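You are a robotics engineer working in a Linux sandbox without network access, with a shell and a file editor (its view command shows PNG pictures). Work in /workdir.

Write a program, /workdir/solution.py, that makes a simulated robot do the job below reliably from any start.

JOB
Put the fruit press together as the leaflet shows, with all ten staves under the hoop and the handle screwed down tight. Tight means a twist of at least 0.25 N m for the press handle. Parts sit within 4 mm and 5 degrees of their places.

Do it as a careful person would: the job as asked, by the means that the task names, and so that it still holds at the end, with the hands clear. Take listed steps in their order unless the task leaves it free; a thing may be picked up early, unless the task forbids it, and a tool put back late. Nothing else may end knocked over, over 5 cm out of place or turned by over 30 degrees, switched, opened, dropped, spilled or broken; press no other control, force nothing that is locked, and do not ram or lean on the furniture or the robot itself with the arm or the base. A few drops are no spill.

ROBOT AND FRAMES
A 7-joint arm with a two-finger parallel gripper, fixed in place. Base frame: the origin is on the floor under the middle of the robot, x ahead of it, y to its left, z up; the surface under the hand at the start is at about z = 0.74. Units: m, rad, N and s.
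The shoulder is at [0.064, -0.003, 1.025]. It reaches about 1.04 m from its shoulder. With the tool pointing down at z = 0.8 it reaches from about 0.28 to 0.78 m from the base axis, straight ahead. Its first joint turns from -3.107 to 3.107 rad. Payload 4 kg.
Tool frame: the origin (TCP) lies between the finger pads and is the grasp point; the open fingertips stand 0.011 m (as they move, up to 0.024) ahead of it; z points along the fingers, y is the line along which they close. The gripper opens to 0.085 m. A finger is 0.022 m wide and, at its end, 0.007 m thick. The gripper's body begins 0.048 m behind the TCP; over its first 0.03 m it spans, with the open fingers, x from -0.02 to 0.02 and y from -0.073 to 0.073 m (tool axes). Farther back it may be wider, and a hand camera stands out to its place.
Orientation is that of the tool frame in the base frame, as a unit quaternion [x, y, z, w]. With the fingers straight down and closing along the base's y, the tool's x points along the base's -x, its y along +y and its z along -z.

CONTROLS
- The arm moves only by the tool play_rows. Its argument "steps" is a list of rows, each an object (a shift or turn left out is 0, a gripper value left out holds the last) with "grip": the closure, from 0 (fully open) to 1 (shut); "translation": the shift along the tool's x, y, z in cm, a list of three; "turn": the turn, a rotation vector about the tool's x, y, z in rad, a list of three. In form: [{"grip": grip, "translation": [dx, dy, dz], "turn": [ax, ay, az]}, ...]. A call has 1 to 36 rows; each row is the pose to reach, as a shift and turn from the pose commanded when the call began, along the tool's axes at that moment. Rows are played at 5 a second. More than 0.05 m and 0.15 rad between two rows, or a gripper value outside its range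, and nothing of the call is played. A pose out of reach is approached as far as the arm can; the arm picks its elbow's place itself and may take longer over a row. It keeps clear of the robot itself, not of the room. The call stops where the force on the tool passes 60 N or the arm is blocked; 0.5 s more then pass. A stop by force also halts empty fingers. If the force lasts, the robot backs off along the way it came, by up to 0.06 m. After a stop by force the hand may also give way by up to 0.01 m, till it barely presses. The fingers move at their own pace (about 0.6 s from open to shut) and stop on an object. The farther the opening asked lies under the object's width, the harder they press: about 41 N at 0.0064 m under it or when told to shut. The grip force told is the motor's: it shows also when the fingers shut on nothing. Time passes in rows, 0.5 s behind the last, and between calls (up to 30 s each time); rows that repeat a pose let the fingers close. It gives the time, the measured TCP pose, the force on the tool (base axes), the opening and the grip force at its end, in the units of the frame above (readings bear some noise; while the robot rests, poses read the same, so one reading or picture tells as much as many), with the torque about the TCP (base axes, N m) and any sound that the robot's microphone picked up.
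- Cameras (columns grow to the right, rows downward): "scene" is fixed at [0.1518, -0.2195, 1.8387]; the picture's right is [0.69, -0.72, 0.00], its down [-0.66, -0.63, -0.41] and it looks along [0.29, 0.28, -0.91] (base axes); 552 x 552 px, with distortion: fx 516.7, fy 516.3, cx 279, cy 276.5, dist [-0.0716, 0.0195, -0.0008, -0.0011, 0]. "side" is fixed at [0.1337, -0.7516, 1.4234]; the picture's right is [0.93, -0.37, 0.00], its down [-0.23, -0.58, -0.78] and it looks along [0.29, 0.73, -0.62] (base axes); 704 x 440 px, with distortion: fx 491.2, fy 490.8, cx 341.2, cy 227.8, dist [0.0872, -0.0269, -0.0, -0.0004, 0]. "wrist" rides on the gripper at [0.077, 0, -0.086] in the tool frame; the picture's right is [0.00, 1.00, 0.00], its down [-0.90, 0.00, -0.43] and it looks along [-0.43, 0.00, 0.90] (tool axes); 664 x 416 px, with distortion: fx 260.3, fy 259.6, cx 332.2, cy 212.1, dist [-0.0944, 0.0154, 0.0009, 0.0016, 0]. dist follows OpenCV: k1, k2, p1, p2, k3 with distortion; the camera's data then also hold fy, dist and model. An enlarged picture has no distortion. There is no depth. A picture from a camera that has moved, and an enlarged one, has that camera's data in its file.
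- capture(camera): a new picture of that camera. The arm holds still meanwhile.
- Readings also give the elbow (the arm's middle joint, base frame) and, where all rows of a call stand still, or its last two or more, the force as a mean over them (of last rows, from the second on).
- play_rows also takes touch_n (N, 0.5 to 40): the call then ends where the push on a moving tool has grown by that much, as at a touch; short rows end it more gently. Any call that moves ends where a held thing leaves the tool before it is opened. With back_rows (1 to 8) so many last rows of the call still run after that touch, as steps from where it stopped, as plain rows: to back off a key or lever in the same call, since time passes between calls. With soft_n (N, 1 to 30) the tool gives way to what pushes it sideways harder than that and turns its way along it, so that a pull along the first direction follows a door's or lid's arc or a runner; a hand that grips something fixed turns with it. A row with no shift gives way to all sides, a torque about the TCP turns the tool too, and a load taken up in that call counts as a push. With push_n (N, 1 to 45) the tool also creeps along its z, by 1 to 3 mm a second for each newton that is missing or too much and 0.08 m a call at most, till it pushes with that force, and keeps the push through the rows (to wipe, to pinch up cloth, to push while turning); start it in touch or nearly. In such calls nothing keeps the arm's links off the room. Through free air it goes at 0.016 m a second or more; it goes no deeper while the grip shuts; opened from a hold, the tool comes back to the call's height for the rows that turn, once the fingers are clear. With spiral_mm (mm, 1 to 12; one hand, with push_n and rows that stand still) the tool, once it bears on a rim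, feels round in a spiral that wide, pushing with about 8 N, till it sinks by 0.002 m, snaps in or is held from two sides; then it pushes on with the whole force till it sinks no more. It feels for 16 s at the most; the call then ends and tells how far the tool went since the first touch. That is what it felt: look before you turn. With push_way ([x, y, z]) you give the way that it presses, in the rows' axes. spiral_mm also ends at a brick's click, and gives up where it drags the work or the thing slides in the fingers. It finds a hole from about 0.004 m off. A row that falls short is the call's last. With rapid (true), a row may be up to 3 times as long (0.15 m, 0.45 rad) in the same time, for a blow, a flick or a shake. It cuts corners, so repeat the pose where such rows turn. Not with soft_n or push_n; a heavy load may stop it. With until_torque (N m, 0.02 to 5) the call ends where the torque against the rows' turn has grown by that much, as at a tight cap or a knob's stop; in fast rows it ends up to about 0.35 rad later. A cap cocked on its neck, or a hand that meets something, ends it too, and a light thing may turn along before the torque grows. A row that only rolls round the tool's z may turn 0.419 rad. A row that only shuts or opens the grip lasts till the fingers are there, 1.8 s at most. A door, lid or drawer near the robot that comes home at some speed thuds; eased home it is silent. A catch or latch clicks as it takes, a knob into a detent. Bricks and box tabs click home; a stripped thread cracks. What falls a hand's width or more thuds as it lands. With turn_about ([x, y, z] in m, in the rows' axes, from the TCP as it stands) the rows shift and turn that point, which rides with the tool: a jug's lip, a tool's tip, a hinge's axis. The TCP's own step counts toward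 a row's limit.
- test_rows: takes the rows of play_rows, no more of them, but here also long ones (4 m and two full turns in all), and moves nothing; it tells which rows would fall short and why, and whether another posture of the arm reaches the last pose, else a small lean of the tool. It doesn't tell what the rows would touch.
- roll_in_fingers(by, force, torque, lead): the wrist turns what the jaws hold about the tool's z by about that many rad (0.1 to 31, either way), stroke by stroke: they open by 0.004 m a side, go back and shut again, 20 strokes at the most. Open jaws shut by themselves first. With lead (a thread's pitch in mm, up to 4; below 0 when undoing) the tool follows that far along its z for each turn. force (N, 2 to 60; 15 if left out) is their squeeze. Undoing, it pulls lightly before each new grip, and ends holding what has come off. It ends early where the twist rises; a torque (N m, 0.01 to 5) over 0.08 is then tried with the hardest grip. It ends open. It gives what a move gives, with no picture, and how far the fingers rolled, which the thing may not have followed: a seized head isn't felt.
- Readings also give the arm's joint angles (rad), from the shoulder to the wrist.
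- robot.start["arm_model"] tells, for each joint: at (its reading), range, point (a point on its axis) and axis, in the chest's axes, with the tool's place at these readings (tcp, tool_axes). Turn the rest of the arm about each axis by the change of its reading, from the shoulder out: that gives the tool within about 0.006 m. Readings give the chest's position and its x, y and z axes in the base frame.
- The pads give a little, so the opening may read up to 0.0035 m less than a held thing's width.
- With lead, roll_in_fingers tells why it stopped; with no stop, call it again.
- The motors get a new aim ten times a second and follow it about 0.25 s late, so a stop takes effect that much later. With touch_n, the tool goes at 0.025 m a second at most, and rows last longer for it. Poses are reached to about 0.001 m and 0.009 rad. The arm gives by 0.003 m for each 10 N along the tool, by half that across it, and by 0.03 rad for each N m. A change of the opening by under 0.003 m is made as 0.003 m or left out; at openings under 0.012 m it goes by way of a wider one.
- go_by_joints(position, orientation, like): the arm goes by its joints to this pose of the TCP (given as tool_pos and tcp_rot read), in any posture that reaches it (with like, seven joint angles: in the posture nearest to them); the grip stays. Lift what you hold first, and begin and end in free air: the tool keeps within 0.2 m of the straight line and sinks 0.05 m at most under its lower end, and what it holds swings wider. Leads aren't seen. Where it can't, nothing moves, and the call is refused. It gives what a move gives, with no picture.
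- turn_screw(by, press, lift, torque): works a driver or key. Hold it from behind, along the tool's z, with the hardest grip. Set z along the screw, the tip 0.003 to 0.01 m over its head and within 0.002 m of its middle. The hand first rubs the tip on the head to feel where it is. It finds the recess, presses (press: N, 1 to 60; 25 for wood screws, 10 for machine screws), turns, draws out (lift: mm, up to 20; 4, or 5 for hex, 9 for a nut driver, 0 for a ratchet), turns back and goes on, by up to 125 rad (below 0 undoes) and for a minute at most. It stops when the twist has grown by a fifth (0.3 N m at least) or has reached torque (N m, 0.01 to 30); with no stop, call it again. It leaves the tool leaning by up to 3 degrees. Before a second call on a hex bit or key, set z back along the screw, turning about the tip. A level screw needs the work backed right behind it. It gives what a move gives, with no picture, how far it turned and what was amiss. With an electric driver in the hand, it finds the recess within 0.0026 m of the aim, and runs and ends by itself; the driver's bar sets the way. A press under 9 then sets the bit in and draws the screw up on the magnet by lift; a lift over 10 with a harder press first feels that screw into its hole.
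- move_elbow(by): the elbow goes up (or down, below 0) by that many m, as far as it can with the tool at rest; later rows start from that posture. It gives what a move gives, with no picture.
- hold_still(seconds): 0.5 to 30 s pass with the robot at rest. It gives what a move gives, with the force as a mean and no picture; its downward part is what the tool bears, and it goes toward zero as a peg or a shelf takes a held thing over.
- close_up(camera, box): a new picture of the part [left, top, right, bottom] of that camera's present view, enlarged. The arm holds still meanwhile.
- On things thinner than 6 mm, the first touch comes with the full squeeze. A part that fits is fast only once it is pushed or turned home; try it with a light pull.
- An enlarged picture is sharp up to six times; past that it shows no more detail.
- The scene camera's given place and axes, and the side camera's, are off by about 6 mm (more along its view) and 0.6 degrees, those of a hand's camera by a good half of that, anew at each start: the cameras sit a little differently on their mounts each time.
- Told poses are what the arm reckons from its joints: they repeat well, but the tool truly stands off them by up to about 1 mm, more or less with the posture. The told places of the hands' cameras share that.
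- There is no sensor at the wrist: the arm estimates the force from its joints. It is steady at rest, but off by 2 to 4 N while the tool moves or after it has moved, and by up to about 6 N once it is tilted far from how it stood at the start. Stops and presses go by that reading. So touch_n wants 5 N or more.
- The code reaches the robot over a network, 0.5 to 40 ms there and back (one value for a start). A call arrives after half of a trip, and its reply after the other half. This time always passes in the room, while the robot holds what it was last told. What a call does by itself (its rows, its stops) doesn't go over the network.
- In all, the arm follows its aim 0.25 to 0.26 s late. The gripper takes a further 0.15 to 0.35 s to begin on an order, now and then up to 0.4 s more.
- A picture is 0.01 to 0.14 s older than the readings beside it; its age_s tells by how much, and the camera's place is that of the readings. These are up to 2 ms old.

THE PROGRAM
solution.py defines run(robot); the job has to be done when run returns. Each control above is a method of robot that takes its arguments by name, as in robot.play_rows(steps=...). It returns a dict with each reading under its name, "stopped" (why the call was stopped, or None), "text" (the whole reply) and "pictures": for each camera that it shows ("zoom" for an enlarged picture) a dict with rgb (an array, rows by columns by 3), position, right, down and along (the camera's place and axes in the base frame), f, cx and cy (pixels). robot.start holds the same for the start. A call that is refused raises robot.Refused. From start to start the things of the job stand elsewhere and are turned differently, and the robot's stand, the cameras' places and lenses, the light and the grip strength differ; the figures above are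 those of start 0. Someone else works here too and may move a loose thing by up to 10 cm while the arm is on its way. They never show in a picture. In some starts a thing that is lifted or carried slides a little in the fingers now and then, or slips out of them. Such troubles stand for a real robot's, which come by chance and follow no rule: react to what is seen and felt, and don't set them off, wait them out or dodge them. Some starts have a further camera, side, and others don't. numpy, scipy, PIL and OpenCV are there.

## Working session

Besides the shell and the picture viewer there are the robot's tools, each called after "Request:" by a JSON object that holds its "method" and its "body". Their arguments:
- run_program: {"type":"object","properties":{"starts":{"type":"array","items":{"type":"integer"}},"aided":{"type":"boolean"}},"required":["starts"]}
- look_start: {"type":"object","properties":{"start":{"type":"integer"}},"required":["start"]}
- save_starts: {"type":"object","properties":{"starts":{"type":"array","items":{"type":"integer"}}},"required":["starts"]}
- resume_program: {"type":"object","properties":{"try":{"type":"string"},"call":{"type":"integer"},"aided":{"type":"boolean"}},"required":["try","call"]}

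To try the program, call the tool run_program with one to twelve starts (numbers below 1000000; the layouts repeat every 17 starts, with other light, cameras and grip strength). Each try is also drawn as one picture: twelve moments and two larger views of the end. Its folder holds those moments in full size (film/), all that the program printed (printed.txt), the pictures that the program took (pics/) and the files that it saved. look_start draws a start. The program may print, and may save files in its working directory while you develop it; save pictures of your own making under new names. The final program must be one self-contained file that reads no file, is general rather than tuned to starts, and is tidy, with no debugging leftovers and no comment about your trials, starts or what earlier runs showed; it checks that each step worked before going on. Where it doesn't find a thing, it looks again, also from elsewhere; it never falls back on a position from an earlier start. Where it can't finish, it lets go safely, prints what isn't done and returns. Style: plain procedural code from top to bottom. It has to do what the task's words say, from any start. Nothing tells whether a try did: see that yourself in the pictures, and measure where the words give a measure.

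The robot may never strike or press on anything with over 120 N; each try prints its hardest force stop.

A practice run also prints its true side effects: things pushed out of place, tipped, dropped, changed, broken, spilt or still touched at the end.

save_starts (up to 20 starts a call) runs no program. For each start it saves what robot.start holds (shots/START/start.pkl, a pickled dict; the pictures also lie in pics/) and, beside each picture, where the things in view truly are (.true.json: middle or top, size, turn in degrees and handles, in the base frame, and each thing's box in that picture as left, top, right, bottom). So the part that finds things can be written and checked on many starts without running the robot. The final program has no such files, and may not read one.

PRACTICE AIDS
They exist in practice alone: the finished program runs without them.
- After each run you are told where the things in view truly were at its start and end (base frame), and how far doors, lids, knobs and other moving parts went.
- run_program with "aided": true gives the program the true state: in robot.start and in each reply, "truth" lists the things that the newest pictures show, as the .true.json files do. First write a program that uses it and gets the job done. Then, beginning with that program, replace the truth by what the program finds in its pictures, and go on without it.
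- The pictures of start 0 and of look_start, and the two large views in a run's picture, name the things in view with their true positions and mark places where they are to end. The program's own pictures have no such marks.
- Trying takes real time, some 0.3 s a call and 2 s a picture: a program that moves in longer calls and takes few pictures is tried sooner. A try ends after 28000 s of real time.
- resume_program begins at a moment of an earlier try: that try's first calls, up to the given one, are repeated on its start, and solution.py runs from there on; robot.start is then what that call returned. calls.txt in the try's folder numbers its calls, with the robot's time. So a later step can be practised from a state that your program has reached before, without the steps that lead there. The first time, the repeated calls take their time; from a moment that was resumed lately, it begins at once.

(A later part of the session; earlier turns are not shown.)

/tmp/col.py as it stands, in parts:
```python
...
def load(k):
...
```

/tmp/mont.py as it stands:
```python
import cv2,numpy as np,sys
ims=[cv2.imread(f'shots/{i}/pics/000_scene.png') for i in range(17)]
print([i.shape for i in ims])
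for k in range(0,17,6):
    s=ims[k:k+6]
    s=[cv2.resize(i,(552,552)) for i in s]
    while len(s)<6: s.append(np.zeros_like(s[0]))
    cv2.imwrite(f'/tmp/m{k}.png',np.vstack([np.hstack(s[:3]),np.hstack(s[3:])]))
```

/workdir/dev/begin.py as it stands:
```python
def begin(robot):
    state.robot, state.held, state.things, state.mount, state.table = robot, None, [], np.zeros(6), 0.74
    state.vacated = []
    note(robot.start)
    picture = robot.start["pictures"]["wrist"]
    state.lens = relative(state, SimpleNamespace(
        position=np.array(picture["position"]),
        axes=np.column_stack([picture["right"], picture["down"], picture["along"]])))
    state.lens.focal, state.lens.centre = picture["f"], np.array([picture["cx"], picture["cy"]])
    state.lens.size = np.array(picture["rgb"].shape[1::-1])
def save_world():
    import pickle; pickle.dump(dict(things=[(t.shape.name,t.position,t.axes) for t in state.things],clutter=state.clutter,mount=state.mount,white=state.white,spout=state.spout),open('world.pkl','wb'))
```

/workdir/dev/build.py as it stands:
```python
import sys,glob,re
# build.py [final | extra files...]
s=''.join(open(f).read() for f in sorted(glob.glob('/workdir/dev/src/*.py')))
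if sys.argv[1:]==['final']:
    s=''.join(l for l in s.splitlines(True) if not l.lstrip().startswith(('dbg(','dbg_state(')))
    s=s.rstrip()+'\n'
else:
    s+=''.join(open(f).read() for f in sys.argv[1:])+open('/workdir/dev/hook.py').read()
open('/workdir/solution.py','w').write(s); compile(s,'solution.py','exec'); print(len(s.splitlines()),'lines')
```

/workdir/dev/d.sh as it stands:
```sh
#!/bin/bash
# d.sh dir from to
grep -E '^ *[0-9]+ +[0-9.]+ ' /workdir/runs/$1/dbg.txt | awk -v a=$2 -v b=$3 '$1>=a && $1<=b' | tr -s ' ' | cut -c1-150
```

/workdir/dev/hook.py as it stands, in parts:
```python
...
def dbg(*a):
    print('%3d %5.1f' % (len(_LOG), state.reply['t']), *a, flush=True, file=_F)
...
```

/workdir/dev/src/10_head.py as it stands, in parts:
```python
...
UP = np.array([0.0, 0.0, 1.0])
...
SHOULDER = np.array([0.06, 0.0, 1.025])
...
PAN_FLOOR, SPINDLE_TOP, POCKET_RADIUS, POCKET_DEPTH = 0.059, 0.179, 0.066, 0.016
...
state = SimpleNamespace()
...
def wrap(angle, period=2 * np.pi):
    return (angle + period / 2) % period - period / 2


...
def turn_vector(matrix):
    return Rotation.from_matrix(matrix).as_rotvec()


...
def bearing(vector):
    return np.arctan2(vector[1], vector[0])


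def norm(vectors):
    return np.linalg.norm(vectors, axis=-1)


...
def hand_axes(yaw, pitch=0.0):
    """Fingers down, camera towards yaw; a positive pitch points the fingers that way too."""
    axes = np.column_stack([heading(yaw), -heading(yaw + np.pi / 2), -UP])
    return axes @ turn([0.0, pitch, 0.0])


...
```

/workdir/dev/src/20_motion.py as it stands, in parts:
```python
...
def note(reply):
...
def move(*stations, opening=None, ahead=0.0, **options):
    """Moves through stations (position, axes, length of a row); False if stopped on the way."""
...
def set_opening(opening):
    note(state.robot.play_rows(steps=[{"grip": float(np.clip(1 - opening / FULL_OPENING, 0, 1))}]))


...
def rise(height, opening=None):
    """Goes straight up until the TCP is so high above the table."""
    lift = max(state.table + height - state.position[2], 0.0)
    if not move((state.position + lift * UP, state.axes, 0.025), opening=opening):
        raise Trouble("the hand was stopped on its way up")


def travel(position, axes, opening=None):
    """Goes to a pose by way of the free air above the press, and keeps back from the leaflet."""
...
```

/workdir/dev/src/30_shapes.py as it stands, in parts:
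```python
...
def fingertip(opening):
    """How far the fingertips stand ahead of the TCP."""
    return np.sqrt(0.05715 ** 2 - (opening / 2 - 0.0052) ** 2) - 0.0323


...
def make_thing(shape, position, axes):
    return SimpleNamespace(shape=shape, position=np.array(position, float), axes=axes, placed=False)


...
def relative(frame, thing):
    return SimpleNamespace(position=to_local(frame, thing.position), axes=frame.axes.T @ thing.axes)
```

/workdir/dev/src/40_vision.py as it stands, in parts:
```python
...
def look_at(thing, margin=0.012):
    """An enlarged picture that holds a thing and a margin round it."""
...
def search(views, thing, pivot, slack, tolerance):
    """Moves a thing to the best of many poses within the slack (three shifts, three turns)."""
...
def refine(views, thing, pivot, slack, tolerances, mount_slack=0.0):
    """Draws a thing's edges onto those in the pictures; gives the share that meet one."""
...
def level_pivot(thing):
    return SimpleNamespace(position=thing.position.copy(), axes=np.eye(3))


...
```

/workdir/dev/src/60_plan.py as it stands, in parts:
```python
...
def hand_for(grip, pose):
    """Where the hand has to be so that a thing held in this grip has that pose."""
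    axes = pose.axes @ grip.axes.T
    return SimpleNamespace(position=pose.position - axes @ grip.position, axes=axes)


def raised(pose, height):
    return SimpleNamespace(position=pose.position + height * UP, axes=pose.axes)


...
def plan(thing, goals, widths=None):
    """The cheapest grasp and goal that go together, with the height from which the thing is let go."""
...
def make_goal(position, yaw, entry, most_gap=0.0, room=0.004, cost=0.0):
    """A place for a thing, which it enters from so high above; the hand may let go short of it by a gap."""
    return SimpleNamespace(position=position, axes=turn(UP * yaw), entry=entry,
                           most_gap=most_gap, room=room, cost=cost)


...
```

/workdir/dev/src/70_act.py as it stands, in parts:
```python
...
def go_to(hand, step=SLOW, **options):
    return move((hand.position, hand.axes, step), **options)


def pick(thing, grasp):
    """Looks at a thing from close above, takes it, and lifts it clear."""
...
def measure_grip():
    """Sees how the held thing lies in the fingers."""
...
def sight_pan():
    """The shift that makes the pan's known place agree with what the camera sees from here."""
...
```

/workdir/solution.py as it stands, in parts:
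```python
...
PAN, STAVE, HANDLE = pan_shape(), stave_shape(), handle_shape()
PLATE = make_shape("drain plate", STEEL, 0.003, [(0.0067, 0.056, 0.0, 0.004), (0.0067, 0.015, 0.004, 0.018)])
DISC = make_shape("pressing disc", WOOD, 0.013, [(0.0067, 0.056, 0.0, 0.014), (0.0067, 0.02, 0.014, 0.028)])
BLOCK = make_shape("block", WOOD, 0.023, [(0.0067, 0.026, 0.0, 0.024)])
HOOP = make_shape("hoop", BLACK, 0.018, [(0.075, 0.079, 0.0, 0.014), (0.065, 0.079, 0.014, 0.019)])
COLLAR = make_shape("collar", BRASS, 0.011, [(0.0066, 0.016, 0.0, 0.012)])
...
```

View /workdir/start0/pics/000_scene.png

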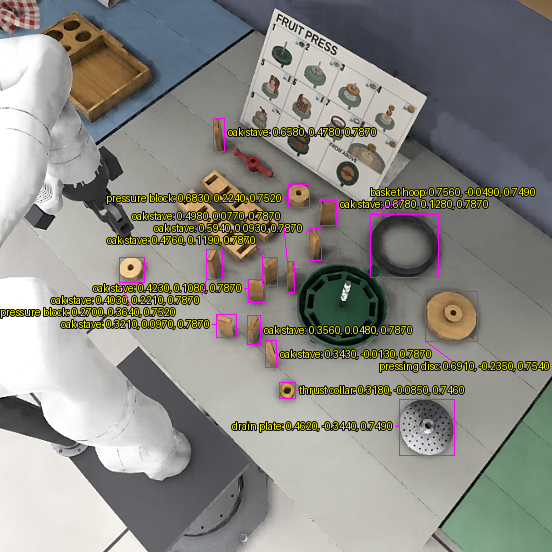

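```bash
cd /workdir && ls runs | tail -30; ls runs/011_start26; tail -5 runs/011_start26/calls.txt; tail -5 runs/011_start27/calls.txt; dev/d.sh 011_start26 0 400 | head -150; du -sh runs; df -h /workdir | tail -1
```

```text
006_start9
007_start0
007_start1
007_start10
007_start11
007_start2
007_start3
007_start4
007_start5
007_start6
007_start7
007_start8
007_start9
008_start12
008_start13
008_start14
008_start15
008_start16
009_start0
009_start12
009_start13
009_start7
010_start0
010_start13
011_start0
011_start13
011_start24
011_start25
011_start26
011_start27
calls.txt
dbg.txt
film
film.png
log.pkl
pics
printed.txt
solution.py
states.pkl
world.pkl
293 516.6 s close_up
294 519.8 s play_rows
295 520.9 s play_rows
296 522.4 s play_rows
297 522.5 s close_up
321 557.8 s close_up
322 561.0 s play_rows
323 562.1 s play_rows
324 563.6 s play_rows
325 563.7 s close_up
 38 47.6 pan [0.5228 0.0514 0.7404] 0.3157526523808031 0.9569004355008259 [-0.1791 -1.3609 2.4077 -1.0258 -0.6808 0.3534]
 38 47.6 hoop [0.84]
 38 47.6 pressing disc [0.91 0.44 0.43 0.41 0.4 0.38 0.27 0.26]
 38 47.6 drain plate [0.91 0.41 0.21 0.19 0.16 0.1 ]
 38 47.6 handle [0.83 0.35 0.18]
 38 47.6 block [0.97 0.91 0.61 0.58 0.55 0.5 0.5 0.48 0.47]
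 38 47.6 collar [0.95 0.53 0.52 0.43 0.39]
 38 47.6 stave [0.95 0.94 0.93 0.93 0.92 0.92 0.92 0.89 0.88 0.72 0.58 0.5 0.49 0.49 0.49 0.48 0.47 0.4 0.39 0.38 0.37 0.36 0.35 0.32 0.31 0.2 ]
 38 47.6 plan drain plate 0.89 pitch 0.5 gap 0.0
 40 72.9 pick drain plate [ 0.3469 -0.1264 0.7404] [-0.1054 -0.4244 0. ] 0.98
 42 76.3 grip 0.0292 22.8 [ 0.0626 -0.3978 0.093 ] [0.7, -1.3, 0.4]
 45 81.8 held [ 0.6195 1.0073 -0.7606] [ 0.0031 -0.0012 -0.0171] 0.95
 47 82.9 panshift [-0.1449 0.2532 0. ] 0.42
 48 82.9 held [ 0.1999 -0.0472 -0.3444] [-0.0024 0.0031 0.0093] 0.92
 48 82.9 over [ 0.5346 -0.9244 124.8555] [ 0.0017 -0.0012 -0.0141]
 50 91.5 down True [-0.05 0.5053 1.4737] [ 0.0044 0.0008 -0.0002] [0.9, 0.1, 1.9] 
 53 94.1 after [-0.1575 -0.2398 0.6087] [-0.0058 -0.002 0.0021] 0.98
 53 94.1 plan pressing disc 0.68 pitch 0.0 gap 0.022
 56 101.1 pick pressing disc [ 0.6366 -0.1669 0.7404] [-0.5255 0.082 0. ] 0.8
 58 105.7 grip 0.0396 22.7 [-0.1475 -0.2889 -0.5687] [0.5, 0.5, -0.8]
 61 110.9 held [ 0.4925 -0.0335 -0.7779] [ 0.0002 -0.0123 -0. ] 0.82
 63 112.1 panshift [-0.194 0.0535 0. ] 0.44
 64 112.1 held [-0.461 -0.2731 -0.2171] [-0.0003 -0.0005 -0.0027] 0.82
 64 112.1 over [ 0.0064 -0.3192 106.9985] [ 0.0018 0.0031 -0.0022]
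 66 118.6 down True [-0.0665 0.6805 22.1976] [ 0.0018 0.0051 -0.0042] [1.5, 0.1, -0.7] 
 69 121.2 after [-0.4789 -0.1687 2.1055] [-0.0004 0.0107 -0.017 ] 0.93
 69 121.2 plan block 0.22 pitch 0.0 gap 0.006
 71 126.9 pick block [0.3713 0.2737 0.7404] [-0.2413 0.025 0. ] 0.99
 73 130.9 grip 0.052 22.7 [0.2127 0.107 0.0013] [1.0, -0.9, -0.5]
 76 136.5 held [-0.7349 -0.3576 1.5062] [ 0.0012 -0.0252 0.0155] 0.96
 78 137.5 panshift [-0.1996 0.2896 0. ] 0.76
 79 137.5 held [-0.5196 -0.2298 -0.4427] [-0.0035 -0.0052 -0.0067] 0.94
 79 137.5 over [-0.0701 -0.7635 80.11 ] [-0.0031 0.0018 0.0077]
 81 143.6 down True [-0.45 0.0455 6.2152] [ 0.0072 0.0013 -0.0001] [-1.5, -0.9, 0.3] 
 84 146.0 after [-0.3184 0.3724 -0.0937] [-0.0022 0.012 -0.0039] 0.98
 84 146.0 plan block 0.08 pitch 0.0 gap 0.0
 87 152.9 pick block [0.3496 0.5188 0.7404] [0.1242 0.1197 0. ] 0.97
 89 156.9 grip 0.0516 22.4 [0.1106 0.1697 1.0013] [0.3, -0.4, 0.2]
 93 164.5 held [-0.3416 -0.0254 1.571 ] [ 0.0034 -0.0207 0.0022] 0.97
 95 165.4 panshift [-0.1045 -0.0523 0. ] 0.77
 96 165.4 held [-0.0736 0.0996 0.065 ] [ 0.0004 -0.0039 -0.0002] 0.92
 96 165.4 over [-0.0863 0.3872 57.6594] [-0.0004 -0.0025 -0.0018]
 97 170.1 down True [ 0.0759 -0.3062 -0.0412] [-0.0034 0.0052 -0.0038] [0.5, -0.6, -0.7] 
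100 172.5 after [0.1398 0.0433 0.466 ] [-0.002 0.0157 0.0036] 0.97
100 172.5 plan stave 0.11 pitch 0.0 gap 0.0
102 177.3 pick stave [0.6881 0.1856 0.7404] [-0.451 -0.4929 0. ] 1.0
104 181.0 grip 0.012 22.7 [-0.2704 0.1362 -0.6127] [1.2, 0.1, -0.2]
107 186.5 held [ 0.5073 -0.6525 -1.0928] [ 0.007 -0.0007 -0.0017] 1.0
109 190.5 panshift [-0.2165 -0.0156 0. ] 0.93
110 190.5 held [1.3285 0.1678 0.1979] [-0.0011 0.0101 -0.0008] 0.95
110 190.5 over [ 2.7595 1.1086 21.1189] [ 0.008 -0.015 -0.0045]
111 193.3 down True [ 0.1538 -0.225 1.2888] [-0.0052 -0.0003 0.0037] [1.9, -0.2, 2.6] 
114 196.0 after [ 0.352 -0.2118 1.7925] [ 0.003 -0.0019 -0.0006] 0.96
114 196.0 plan stave 0.13 pitch 0.0 gap 0.0
116 201.2 pick stave [0.6322 0.2605 0.7404] [-0.2616 0.1429 0. ] 0.99
118 204.9 grip 0.012 22.8 [-0.3174 -0.2505 0.0873] [-0.3, -0.4, 0.7]
121 210.2 held [ 0.9975 1.0044 -1.1971] [-0.0116 -0.0038 0.0006] 0.96
123 214.2 panshift [-0.1563 0.0583 0. ] 0.93
124 214.2 held [-0.2253 -0.32 0.0202] [0.0018 0.0005 0.0018] 0.95
124 214.2 over [-0.5335 0.2523 21.7895] [ 0.0016 -0.0022 0.002 ]
125 217.0 down True [ 0.2574 -0.0582 1.2829] [-0.0004 0.0018 -0.002 ] [0.7, 0.2, 2.5] 
128 219.7 after [0.3208 0.0099 1.9544] [-0.0011 0.0029 0.0041] 0.98
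128 219.7 plan stave 0.17 pitch 0.0 gap 0.0
131 226.3 pick stave [0.4203 0.5671 0.7404] [-0.2795 0.135 0. ] 0.99
133 229.9 grip 0.012 22.7 [-0.13 -0.4049 0.8873] [0.8, 0.1, 0.3]
137 238.3 held [-0.0524 0.1183 -0.7899] [-0.0113 -0.006 -0.0011] 1.0
139 242.3 panshift [0.1778 0.4451 0. ] 0.9
140 242.3 held [ 0.0284 -0.149 -0.482 ] [-0.0006 0.0013 0.0008] 0.99
140 242.3 over [-0.6849 -0.5724 21.8809] [-0.0013 0.0029 -0.0003]
141 245.2 down True [-0.1438 -0.0067 1.8774] [-0.0025 0.0054 -0.0028] [0.4, -0.1, 3.8] 
144 248.2 after [-1.4231 0.7627 1.6663] [0.0095 0.0158 0.0025] 0.97
144 248.2 plan stave 0.19 pitch 0.0 gap 0.0
147 255.1 pick stave [0.5878 0.2013 0.7404] [-0.2403 -0.8052 0. ] 1.0
149 258.8 grip 0.012 22.8 [ 0.3932 -0.7431 -0.0127] [1.2, -0.1, 0.6]
152 264.1 held [ 1.0356 0.0084 -1.2598] [ 0.017 -0.0014 0.002 ] 0.99
154 268.1 panshift [-0.4245 -0.129 0. ] 0.93
155 268.1 held [-0.0101 -0.2414 -0.2897] [-0.0024 0.0014 -0.0044] 0.95
155 268.1 over [-0.3138 1.1259 22.0538] [0.0054 0.005 0.0003]
156 271.0 down True [ 0.1831 -0.3431 1.6604] [ 0.0008 -0.0057 0.0003] [1.6, 0.3, 2.2] 
159 273.6 after [0.1095 0.0439 1.9108] [-0.0001 0.0043 -0.0071] 0.98
159 273.6 plan stave 0.43 pitch 0.2 gap 0.0
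162 280.9 pick stave [0.416 0.6665 0.7404] [0.0187 0.1374 0. ] 0.97
164 284.5 grip 0.012 23.1 [ 0.2425 -0.2596 0.4972] [0.5, -0.3, -0.5]
168 293.5 held [-0.181 -0.0074 -0.6551] [ 0.0195 0.0024 -0.0082] 0.98
170 297.5 panshift [ 0.222 -0.0529 0. ] 0.92
171 297.5 held [ 1.4283 0.4429 -0.518 ] [-0.0012 0.0096 -0.0009] 0.97
171 297.5 over [-0.014 2.1435 22.5251] [0.0134 0.0019 0.0012]
172 300.4 down True [-0.2063 -0.3469 1.7699] [-0.0018 -0.0021 0.0023] [-0.2, -1.4, 3.9] 
175 303.4 after [ 0.0875 -1.2966 1.6359] [-0.0116 -0.0001 -0.0025] 0.99
175 303.4 plan stave 0.27 pitch 0.2 gap 0.0
178 310.5 pick stave [0.5251 0.5988 0.7404] [-0.4478 0.0384 0. ] 0.99
180 314.2 grip 0.012 22.3 [ 0.7131 -0.6506 0.0972] [0.5, 0.3, 0.5]
184 322.8 held [ 0.9435 -0.7238 -1.8137] [ 0.0135 -0.004 -0.0088] 0.95
186 326.8 panshift [-0.2447 0.034 0. ] 0.93
187 326.8 held [0.2989 0.0366 1.1693] [0.0002 0.0121 0.0077] 0.95
187 326.8 over [ 1.9461 -0.4919 20.2762] [-0.0006 -0.012 -0.0083]
188 329.6 down True [0.3968 0.1954 1.4441] [ 0.0048 -0.002 -0.0019] [0.9, -0.4, 2.7] 
191 332.2 after [-1.0467 0.0027 1.3152] [-0.0006 0.0112 0.0019] 0.99
191 332.2 plan stave 0.64 pitch 0.3 gap 0.0
194 338.8 pick stave [0.6998 0.4783 0.7404] [-0.5675 -0.3192 0. ] 0.98
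196 342.5 grip 0.012 22.9 [-0.4268 1.1726 -0.4538] [-0.2, 0.5, 0.6]
200 350.4 held [ 0.8652 0.3109 -0.4713] [-0.0157 0.0012 -0.0033] 0.96
202 354.4 panshift [-0.1492 0.2767 0. ] 0.9
203 354.4 held [-0.0681 0.0829 -0.2743] [ 0.0021 -0.0001 0.0003] 0.95
203 354.4 over [ 0.1902 -0.1482 21.2315] [-0.0002 -0.0003 -0.0008]
204 357.3 down True [-0.1128 -0.1851 1.2405] [ 0.0004 -0.0022 -0.0009] [1.4, -1.0, 0.8] 
207 359.7 after [-0.1839 -0.569 1.9049] [-0.005 0.002 -0.0032] 0.98
207 359.7 plan stave 0.7 pitch 0.1 gap 0.0
209 363.9 pick stave [0.6841 0.2461 0.7404] [-0.2752 -0.3043 0. ] 1.0
211 367.6 grip 0.012 22.4 [-0.0384 0.0401 0.0133] [0.0, -0.1, 1.4]
214 373.2 held [-0.1184 -0.7156 -1.4584] [-0.0101 -0.005 -0.0044] 0.99
216 377.2 panshift [-0.0506 -0.0565 0. ] 0.92
217 377.2 held [-0.0641 0.0359 0.4854] [0.0007 0.0019 0.0057] 1.0
217 377.2 over [-0.8152 0.1685 20.6661] [-0.0001 0.0002 -0.0034]
218 380.1 down True [ 0.9848 -0.1315 1.2661] [-0.0001 0.0002 -0.0034] [0.5, -0.7, 1.9] 
221 382.8 after [ 1.5268 -0.9813 2.4577] [-0.0057 -0.0041 -0.0006] 0.95
221 382.8 plan stave 1.01 pitch 0.7 gap 0.0
224 390.5 pick stave [0.6738 0.5298 0.7404] [-0.3877 -0.1697 0. ] 0.98
226 394.2 grip 0.012 23.4 [-0.9642 -0.239 1.0433] [0.9, -1.6, -0.6]
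230 401.9 held [3.1983 3.0855 1.091 ] [-0.0192 0.0397 -0.0246] 0.98
232 405.9 panshift [-0.0421 -0.025 0. ] 0.84
233 405.9 held [-0.6625 1.2046 -0.2259] [-0.0123 -0.0034 -0.0068] 1.0
233 405.9 over [ 1.0764 -0.3139 22.0103] [ 0. -0.0112 0.0013]
234 408.3 down False [ 0.9419 -0.3601 17.5118] [-0.0014 -0.0023 0.0014] [0.8, -0.8, -0.1] 
235 425.4 spiral [ 4.5626 -2.7186 -0.6929] t: 425.4
238 428.0 after [ 0.3806 -0.0371 2.1849] [0.0005 0.0003 0.002 ] 1.0
238 428.0 stage stave 0.27 pitch 0.1 [0.3711 0.2737 0.7404]
241 433.9 pick stave [0.7054 0.2872 0.7404] [-0.2637 -0.1152 0. ] 1.0
243 438.3 grip 0.032 22.8 [-0.83 -0.368 -1.0677] [0.8, -1.0, 0.9]
247 445.3 held [0.0584 0.5472 0.1144] [-0.0045 0.0034 0.0036] 1.0
249 449.9 held [ 0.1443 -0.156 0.0842] [-0.0004 -0.0004 -0.0005] 1.0
249 449.9 over [ 1.0234 -0.8682 4.916 ] [-0.003 -0.0026 0.0026]
250 451.7 down True [0.4234 0.4318 0.316 ] [-0.003 -0.0026 0.0026] [1.5, -0.9, 0.0] 
253 454.1 after [ 0.3176 -0.1831 0.9455] [-0.0015 0.0012 0.0056] 1.0
253 454.1 plan stave 0.25 pitch 0.0 gap 0.0
256 459.7 pick stave [0.3711 0.2737 0.7404] [ 0.1648 -0.8152 0. ] 0.98
258 463.4 grip 0.012 23.0 [ 0.1479 -0.7778 -0.7127] [1.4, 1.1, 1.5]
261 469.6 held [ 1.7876 -0.5423 -0.8502] [0.0123 0.0009 0.001 ] 0.98
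263 473.6 panshift [-0.3506 -0.1219 0. ] 0.89
264 473.6 held [-0.4768 0.869 0.2625] [-0.0054 -0.0022 -0. ] 0.97
264 473.6 over [ 0.8475 0.4036 21.3076] [ 0.0005 -0.0053 0.0047]
265 476.5 down True [-0.3847 -0.3468 1.0828] [-0.0037 0.0039 -0.0054] [0.3, -0.2, 3.0] 
268 479.1 after [-0.1895 -1.4209 1.0412] [-0.013 -0.0009 -0.0054] 1.0
268 479.1 plan hoop 0.07 pitch 0.0 gap 0.002
271 486.0 pick hoop [0.767 0.0586 0.7404] [-0.504 0.353 0. ] 0.78
273 489.7 grip 0.0144 22.8 [0.46 0.2675 0.8101] [2.2, 0.0, -0.4]
276 495.2 held [ 1.8163 -0.6594 -0.9112] [0.0023 0.0003 0.0132] 0.82
278 496.4 panshift [0.0245 0.3369 0. ] 0.89
279 496.4 held [-0.1286 0.1442 -0.2034] [-0.001 -0.0014 0.0025] 0.88
279 496.4 over [-0.9277 0.0059 19.2327] [-0.0026 0.0031 -0.0017]
701M	runs
/dev/vda        252G  2.2G   79G   3% /
```

View /workdir/runs/011_start26/film.png

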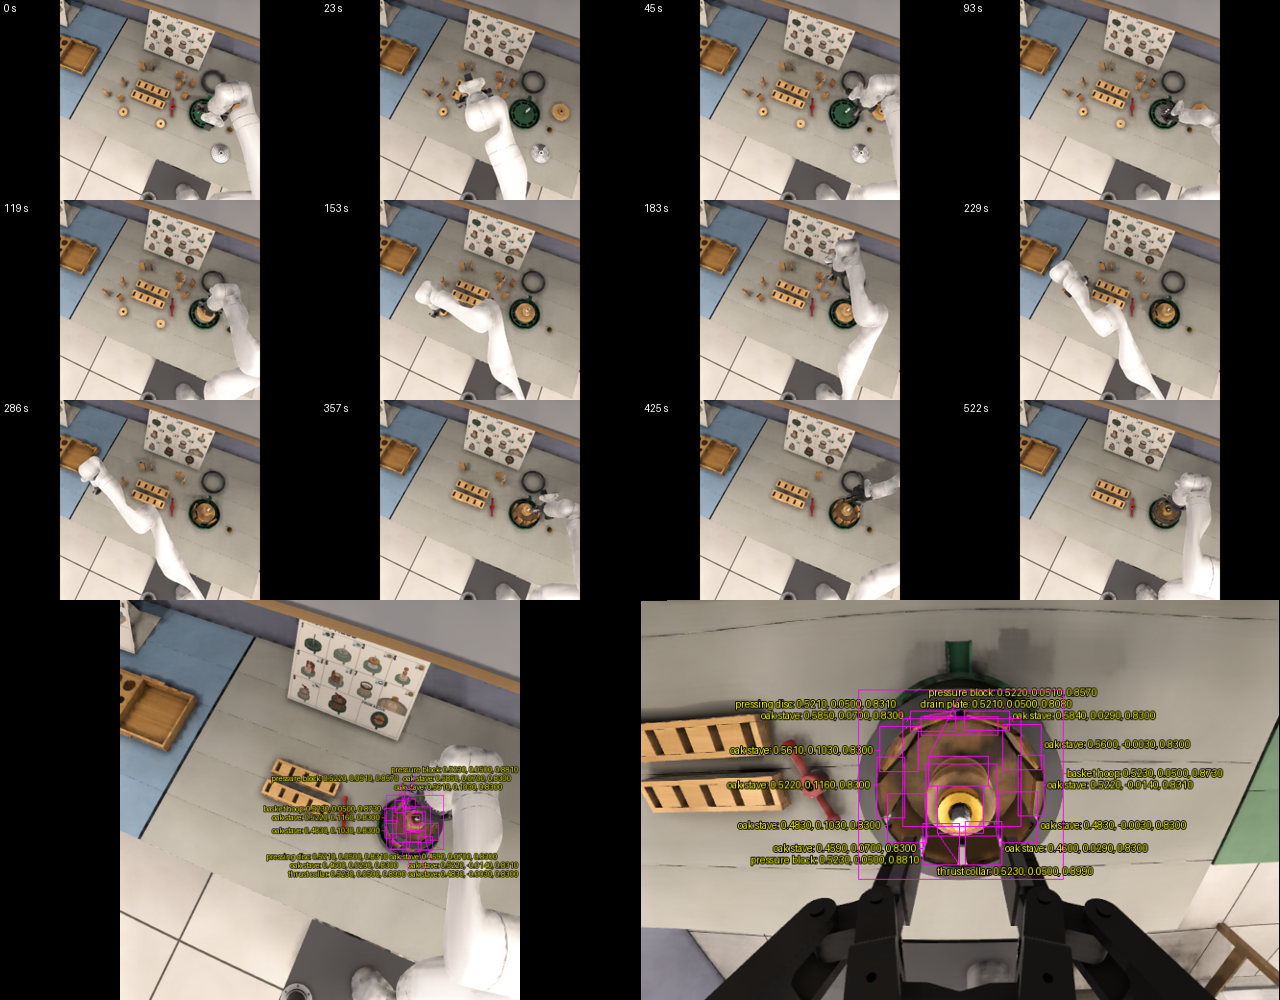

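```bash
cd /workdir/dev && cat > mkres.py <<'EOF'
# mkres.py run_dir [state index] -> res.py : restores the world for resume_program
import sys,pickle,base64,zlib,numpy as np
d='/workdir/runs/'+sys.argv[1]
W=pickle.load(open(d+'/world.pkl','rb'))
W['clutter']=W['clutter'].astype(np.float32)
if len(sys.argv)>2:
    S=[e for e in pickle.load(open(d+'/states.pkl','rb')) if e['call']<=int(sys.argv[2])]
    W['things']=S[-1]['things']; W['mount']=S[-1]['mount']
blob=base64.b64encode(zlib.compress(pickle.dumps(W))).decode()
open('res.py','w').write('''
def restore(robot):
    import pickle,base64,zlib
    W=pickle.loads(zlib.decompress(base64.b64decode(%r)))
    r=robot.hold_still(seconds=0.5); r['pictures']=robot.capture(camera='wrist')['pictures']; robot.start=r
    begin(robot)
    SH={s.name:s for s in (PAN,STAVE,PLATE,DISC,BLOCK,HOOP,COLLAR,HANDLE)}
    state.mount=W['mount']; state.white=W['white']; state.clutter=W['clutter'].astype(float); state.spout=W['spout']
    state.things=[make_thing(SH[e[0]],e[1],e[2]) for e in W['things']]; state.pan=state.things[0]; state.table=state.pan.position[2]
    for t in state.things: t.placed=bool(norm((t.position-state.pan.position)[:2])<0.08)
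'''%blob)
EOF
cat > h1.py <<'EOF'
def tq(): return np.array(state.reply['ft_torque']), np.array(state.reply['ft_force'])
def run(robot):
    restore(robot)
    rise(0.3)
    thing=[t for t in state.things if t.shape is HANDLE][0]
    goals=[make_goal(state.pan.position+SPINDLE_TOP*UP,y,0.0) for y in np.arange(24)*np.pi/12]
    best=plan(thing,goals)
    dbg('plan',best.cost,np.arcsin(best.grasp.axes[2,0]))
    pick(thing,best.grasp)
    goal=best.goal
    high=raised(hand_for(state.grip,goal),0.015)
    travel(high.position,high.axes)
    measure_grip()
    goal.position=goal.position+sight_pan()
    hand=hand_for(state.grip,goal)
    go_to(raised(hand,0.004),0.003)
    look_at(thing); measure_grip()
    went=go_to(raised(hand,-0.012),0.001,touch_n=5)
    dbg('touch',went,(thing.position-goal.position)*1000,*tq(),state.reply['text'])
    look_at(thing); robot.capture(camera='scene')
    for k in range(3):
        r=note(robot.play_rows(steps=[{"turn":[0,0,0.15*(i+1)]} for i in range(5)],push_n=6,until_torque=0.3))
        dbg('turn',(thing.position-goal.position)*1000,*tq(),r['joint angles'][6],r['text'])
    look_at(thing)
EOF
python3 mkres.py 011_start26 && python3 build.py begin.py res.py h1.py
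```

```text
1003 lines
```

Request:
{"method": "resume_program", "body": {"try": "011_start26", "call": 297}}

```text
start 26: the program ran to its end; ended at 549 s after 21 calls; force stops 0; side effects: fruit handle is still touched; picture: runs/012_start26/film.png
truly, at the start (base frame, m): oak stave middle [0.587, 0.2, 0.787], turned -4.0 degrees; oak stave middle [0.699, 0.477, 0.787], turned 119.0 degrees; oak stave middle [0.683, 0.245, 0.787], turned 85.0 degrees; oak stave middle [0.525, 0.598, 0.787], turned 114.0 degrees; oak stave middle [0.673, 0.529, 0.787], turned 6.0 degrees; oak stave middle [0.42, 0.566, 0.787], turned 68.0 degrees; oak stave middle [0.705, 0.286, 0.787], turned 23.0 degrees; oak stave middle [0.416, 0.666, 0.787], turned -4.0 degrees; oak stave middle [0.687, 0.184, 0.787], turned -31.0 degrees; oak stave middle [0.632, 0.259, 0.787], turned -124.0 degrees; drain plate middle [0.346, -0.128, 0.749], turned -3.0 degrees; pressing disc middle [0.635, -0.169, 0.754], turned -87.0 degrees; pressure block middle [0.371, 0.273, 0.752], turned 73.0 degrees; pressure block middle [0.35, 0.518, 0.752], turned 14.0 degrees; basket hoop middle [0.766, 0.057, 0.749], turned 174.0 degrees; thrust collar middle [0.499, -0.137, 0.746], turned -77.0 degrees
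truly, at the end (base frame, m): oak stave middle [0.459, 0.07, 0.83], turned -18.0 degrees; oak stave middle [0.56, -0.003, 0.83], turned 126.0 degrees; oak stave middle [0.561, 0.103, 0.83], turned 54.0 degrees; oak stave middle [0.522, -0.014, 0.831], turned 90.0 degrees; oak stave middle [0.585, 0.07, 0.83], turned 18.0 degrees; oak stave middle [0.483, -0.003, 0.83], turned 54.0 degrees; oak stave middle [0.584, 0.029, 0.83], turned -18.0 degrees; oak stave middle [0.46, 0.029, 0.83], turned 18.0 degrees; oak stave middle [0.483, 0.103, 0.83], turned -53.0 degrees; oak stave middle [0.522, 0.116, 0.83], turned -90.0 degrees; drain plate middle [0.521, 0.05, 0.808], turned -2.0 degrees; pressing disc middle [0.521, 0.05, 0.831], turned -74.0 degrees; pressure block middle [0.522, 0.051, 0.857], turned 59.0 degrees; pressure block middle [0.523, 0.05, 0.881], turned -45.0 degrees; basket hoop middle [0.523, 0.05, 0.873], turned 174.0 degrees; thrust collar middle [0.523, 0.05, 0.899], turned -64.0 degrees
real 129 cpu 1
```

```bash
cd /workdir; cat runs/012_start26/dbg.txt | cut -c1-260; ls runs/012_start26/pics; cat dev/mont.py
```

```text
  3 524.6 plan 0.45448295209495165 0.10000000000000003
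  5 528.4 pick handle [0.4956 0.2475 0.7404] [-0.1229 -0.4596  0.    ] 0.83
  7 532.6 grip 0.032 22.5 [ 0.3813 -0.4039  0.5323] [0.8, 1.4, 0.4]
 10 537.7 held [-0.7578  0.192   0.985 ] [0.0034 0.0199 0.0134] 0.86
 11 537.7 panshift [-0.3805  0.2269  0.    ] 0.81
 14 539.2 held [-0.1076 -0.0409  0.402 ] [-0.0042  0.0045 -0.0032] 0.82
  [call 15 stopped: stopped in row 16: the force on the tool changed by as much as was asked; the commanded pose now lies on the row's line, as far along as the tool got]
 15 543.2 touch False [-0.4251 -0.1096 -8.3629] [ 0.08  0.12 -0.05] [ 1.1 -0.8 -3.2] t: 543.2
tool_pos: [0.5224, 0.0514, 0.9478]
tcp_rot: [0.99, 0.137, 0.037, -0.005]
ft_force: [1.1, -0.8, -3.2]
ft_torque: [0.08, 0.12, -0.05]
width: 0.032
grasp_force: 23.3
joint angles: [-0.101, 0.431, -0.286, 1.665, 0.133, 0.99, 0.052]
elbow: [0.233, -0.023, 1.4081]
joints allow a turn about the tool's z of: [4.189, -3.84]
chest position: [0.0001, -0.0001, 1.0248]
chest axes: [[1.0, 0.0, -0.0001], [0.0, 1.0, 0.0], [0.0001, 0.0, 1.0]]
stopped in row 16: the force on the tool changed by as much as was asked; the commanded pose now lies on the row's line, as far along as the tool got
 18 545.8 turn [-0.2575 -0.1962 -9.2169] [-0.22  0.2   0.01] [-1.5 -4.4  2.9] -0.62 t: 545.8
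tool_pos: [0.5222, 0.0495, 0.9469]
tcp_rot: [0.972, -0.233, 0.034, -0.012]
ft_force: [-1.5, -4.4, 2.9]
ft_torque: [-0.22, 0.2, 0.01]
width: 0.032
grasp_force: 22.8
joint angles: [0.037, 0.415, -0.096, 1.67, 0.049, 0.983, -0.62]
elbow: [0.2299, 0.0011, 1.4103]
joints allow a turn about the tool's z of: [3.491, -4.712]
chest position: [-0.0, -0.0002, 1.0248]
chest axes: [[1.0, 0.0, 0.0001], [0.0, 1.0, 0.0001], [-0.0001, -0.0001, 1.0]]
 19 547.4 turn [ 0.1414  0.5054 -9.7721] [-0.13  0.48  0.14] [-3.6 -7.4  5. ] -1.279 t: 547.4
tool_pos: [0.5211, 0.0486, 0.9462]
tcp_rot: [0.818, -0.574, 0.022, -0.023]
ft_force: [-3.6, -7.4, 5.0]
ft_torque: [-0.13, 0.48, 0.14]
width: 0.0324
grasp_force: 22.8
joint angles: [0.159, 0.415, 0.086, 1.67, -0.049, 0.995, -1.279]
elbow: [0.2288, 0.022, 1.4089]
joints allow a turn about the tool's z of: [2.793, -5.411]
chest position: [-0.0001, -0.0003, 1.0248]
chest axes: [[1.0, 0.0, 0.0002], [0.0, 1.0, 0.0002], [-0.0002, -0.0002, 1.0]]
 20 549.0 turn [  0.815    0.7903 -10.3434] [-0.01  0.34  0.09] [-5.3 -6.9  3.3] -1.946 t: 549.0
tool_pos: [0.5196, 0.0491, 0.9455]
tcp_rot: [-0.551, 0.834, -0.011, 0.028]
ft_force: [-5.3, -6.9, 3.3]
ft_torque: [-0.01, 0.34, 0.09]
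width: 0.0324
grasp_force: 22.7
joint angles: [0.286, 0.421, 0.267, 1.676, -0.14, 1.004, -1.946]
elbow: [0.228, 0.0431, 1.4081]
joints allow a turn about the tool's z of: [1.92, -6.109]
chest position: [-0.0001, -0.0003, 1.0248]
chest axes: [[1.0, 0.0, 0.0002], [0.0, 1.0, 0.0002], [-0.0002, -0.0002, 1.0]]
338_zoom.json
338_zoom.png
340_wrist.json
340_wrist.png
344_zoom.json
344_zoom.png
349_zoom.json
349_zoom.png
350_zoom.json
350_zoom.png
352_zoom.json
352_zoom.png
353_zoom.json
353_zoom.png
355_zoom.json
355_zoom.png
356_scene.json
356_scene.png
360_zoom.json
360_zoom.png
import cv2,numpy as np,sys
# usage: mont.py out cols scale files...
out,cols,sc=sys.argv[1],int(sys.argv[2]),float(sys.argv[3])
ims=[cv2.imread(f) for f in sys.argv[4:]]
ims=[cv2.resize(i,None,fx=sc,fy=sc,interpolation=cv2.INTER_AREA) if sc!=1 else i for i in ims]
H=max(i.shape[0] for i in ims);W=max(i.shape[1] for i in ims)
rows=(len(ims)+cols-1)//cols
M=np.zeros((rows*H,cols*W,3),np.uint8)
for k,i in enumerate(ims):
    M[k//cols*H:k//cols*H+i.shape[0],k%cols*W:k%cols*W+i.shape[1]]=i
    cv2.putText(M,sys.argv[4+k].split('/')[-1][:14],(k%cols*W+3,k//cols*H+12),0,0.4,(0,255,255),1)
cv2.imwrite(out,M)
```

```bash
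cd /workdir/runs/012_start26/pics && python3 ../../../dev/mont.py /tmp/a.png 2 1 344_zoom.png 353_zoom.png 355_zoom.png 360_zoom.png
```

```text
(no output)
```

View /tmp/a.png

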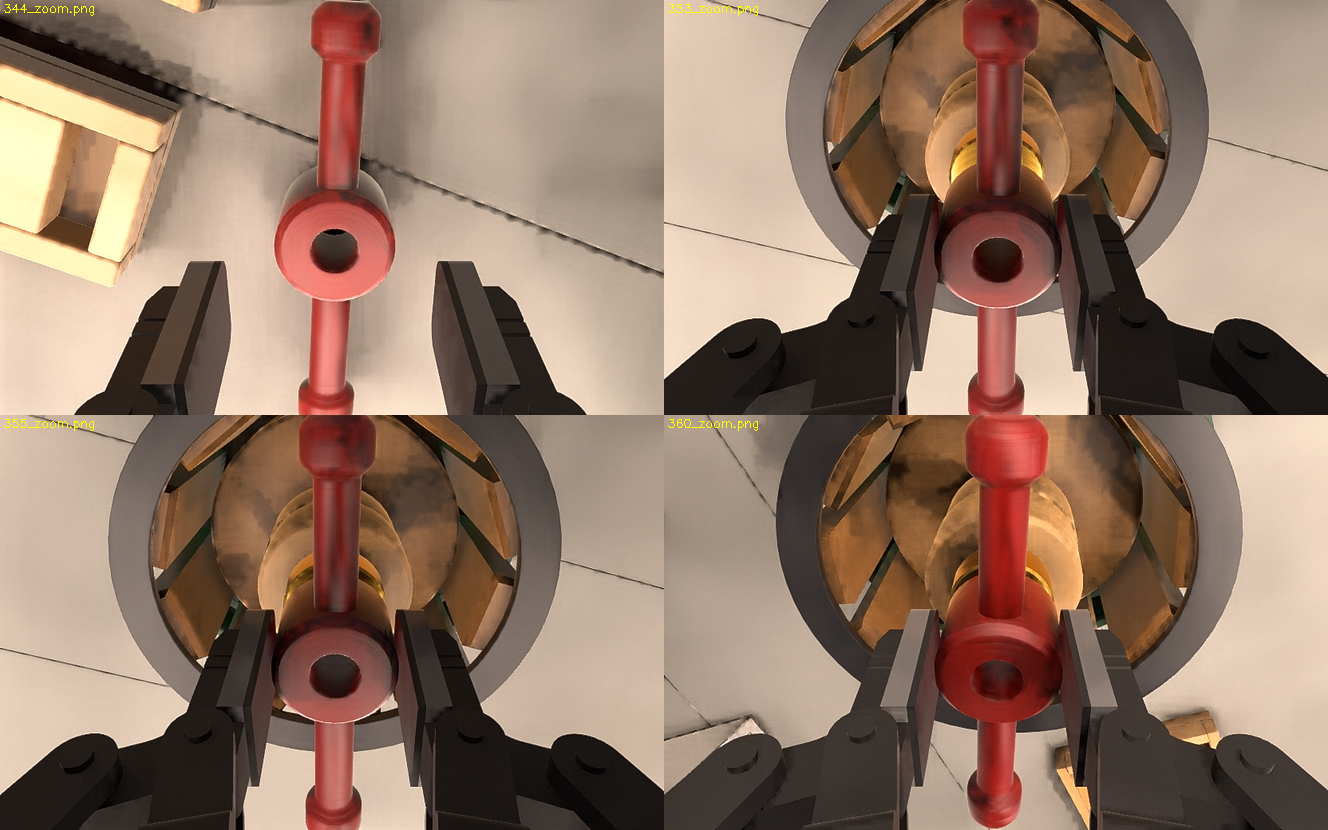

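```bash
cd /workdir/dev && cat > h1.py <<'EOF'
def tq(): return np.array(state.reply['ft_torque']), np.array(state.reply['ft_force'])
def run(robot):
    restore(robot)
    rise(0.3)
    thing=[t for t in state.things if t.shape is HANDLE][0]
    goals=[make_goal(state.pan.position+SPINDLE_TOP*UP,y,0.0) for y in np.arange(24)*np.pi/12]
    best=plan(thing,goals)
    pick(thing,best.grasp)
    goal=best.goal
    high=raised(hand_for(state.grip,goal),0.015)
    travel(high.position,high.axes)
    measure_grip()
    goal.position=goal.position+sight_pan()
    hand=hand_for(state.grip,goal)
    go_to(raised(hand,0.004),0.003)
    went=go_to(raised(hand,-0.016),0.001,touch_n=5)
    dbg('touch',went,(thing.position-goal.position)*1000,*tq())
    state.held=None
    set_opening(0.045)
    go_to(raised(state,0.03))
    def where():
        view=look_at(thing); slack=np.array([0.001,0.001,0.003,0.03,0.03,0.1])
        search([view],thing,level_pivot(thing),slack,0.0007)
        q=refine([view],thing,level_pivot(thing),slack,[0.001,0.0007,0.0005,0.0004])
        dbg('handle',(thing.position-goal.position)*1000,thing.axes[:,2],bearing(thing.axes[:,0]),q)
    where()
    az=bearing(goal.position-SHOULDER)
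    for k in range(10):
        yaw=az+np.pi/2+wrap(bearing(thing.axes[:,0])-az-np.pi/2,np.pi)
        p=np.r_[goal.position[:2],thing.position[2]+0.026-0.016+fingertip(0.032)]
        move((p+0.025*UP,hand_axes(yaw),0.01),(p,hand_axes(yaw),0.005))
        set_opening(0.0); z0=state.position[2]
        dbg('grip',state.opening,(state.position-p)*1000,*tq())
        state.held,state.grip=thing,relative(state,thing)
        for j in range(4):
            a0=state.axes
            r=note(robot.play_rows(steps=[{"turn":[0,0,np.pi/16*(i+1)]} for i in range(4)],push_n=5,until_torque=0.35))
            dbg(' turn',round(turn_vector(a0.T@state.axes)[2],3),(state.position-p)*1000,*tq(),r['joint angles'][6],r['width'])
            if r['stopped']: break
        state.held=None
        stop=r['stopped']
        if stop:
            for t in (0.2,0.2,0.2):
                a0=state.axes
                r=note(robot.play_rows(steps=[{"turn":[0,0,0.02*(i+1)]} for i in range(10)],until_torque=t))
                dbg(' more',round(turn_vector(a0.T@state.axes)[2],3),(state.position-p)*1000,*tq(),r['joint angles'][6],r['width'])
                note(robot.hold_still(seconds=0.5)); dbg('  still',*tq())
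        set_opening(0.045)
        go_to(raised(state,0.025))
        where()
        if stop: break
    rise(0.3)
EOF
python3 build.py begin.py res.py h1.py
```

```text
1031 lines
```

Request:
{"method": "resume_program", "body": {"try": "011_start26", "call": 297}}

```text
start 26: the program ran to its end; ended at 709 s after 110 calls; force stops 0; side effects: none; picture: runs/013_start26/film.png
truly, at the start (base frame, m): oak stave middle [0.587, 0.2, 0.787], turned -4.0 degrees; oak stave middle [0.699, 0.477, 0.787], turned 119.0 degrees; oak stave middle [0.683, 0.245, 0.787], turned 85.0 degrees; oak stave middle [0.525, 0.598, 0.787], turned 114.0 degrees; oak stave middle [0.673, 0.529, 0.787], turned 6.0 degrees; oak stave middle [0.42, 0.566, 0.787], turned 68.0 degrees; oak stave middle [0.705, 0.286, 0.787], turned 23.0 degrees; oak stave middle [0.416, 0.666, 0.787], turned -4.0 degrees; oak stave middle [0.687, 0.184, 0.787], turned -31.0 degrees; oak stave middle [0.632, 0.259, 0.787], turned -124.0 degrees; drain plate middle [0.346, -0.128, 0.749], turned -3.0 degrees; pressing disc middle [0.635, -0.169, 0.754], turned -87.0 degrees; pressure block middle [0.371, 0.273, 0.752], turned 73.0 degrees; pressure block middle [0.35, 0.518, 0.752], turned 14.0 degrees; basket hoop middle [0.766, 0.057, 0.749], turned 174.0 degrees; thrust collar middle [0.499, -0.137, 0.746], turned -77.0 degrees
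truly, at the end (base frame, m): oak stave middle [0.46, 0.07, 0.83], turned -18.0 degrees; oak stave middle [0.56, -0.003, 0.83], turned 126.0 degrees; oak stave middle [0.561, 0.103, 0.83], turned 54.0 degrees; oak stave middle [0.522, -0.015, 0.831], turned 90.0 degrees; oak stave middle [0.585, 0.07, 0.83], turned 18.0 degrees; oak stave middle [0.483, -0.003, 0.83], turned 54.0 degrees; oak stave middle [0.585, 0.029, 0.83], turned -18.0 degrees; oak stave middle [0.46, 0.029, 0.83], turned 18.0 degrees; oak stave middle [0.483, 0.103, 0.83], turned -54.0 degrees; oak stave middle [0.522, 0.116, 0.83], turned -90.0 degrees; drain plate middle [0.521, 0.05, 0.808], turned -2.0 degrees; pressing disc middle [0.521, 0.05, 0.831], turned -74.0 degrees; pressure block middle [0.522, 0.051, 0.857], turned 59.0 degrees; pressure block middle [0.523, 0.05, 0.881], turned -45.0 degrees; basket hoop middle [0.523, 0.05, 0.873], turned 174.0 degrees; thrust collar middle [0.523, 0.05, 0.899], turned -64.0 degrees
real 1226 cpu 2
```

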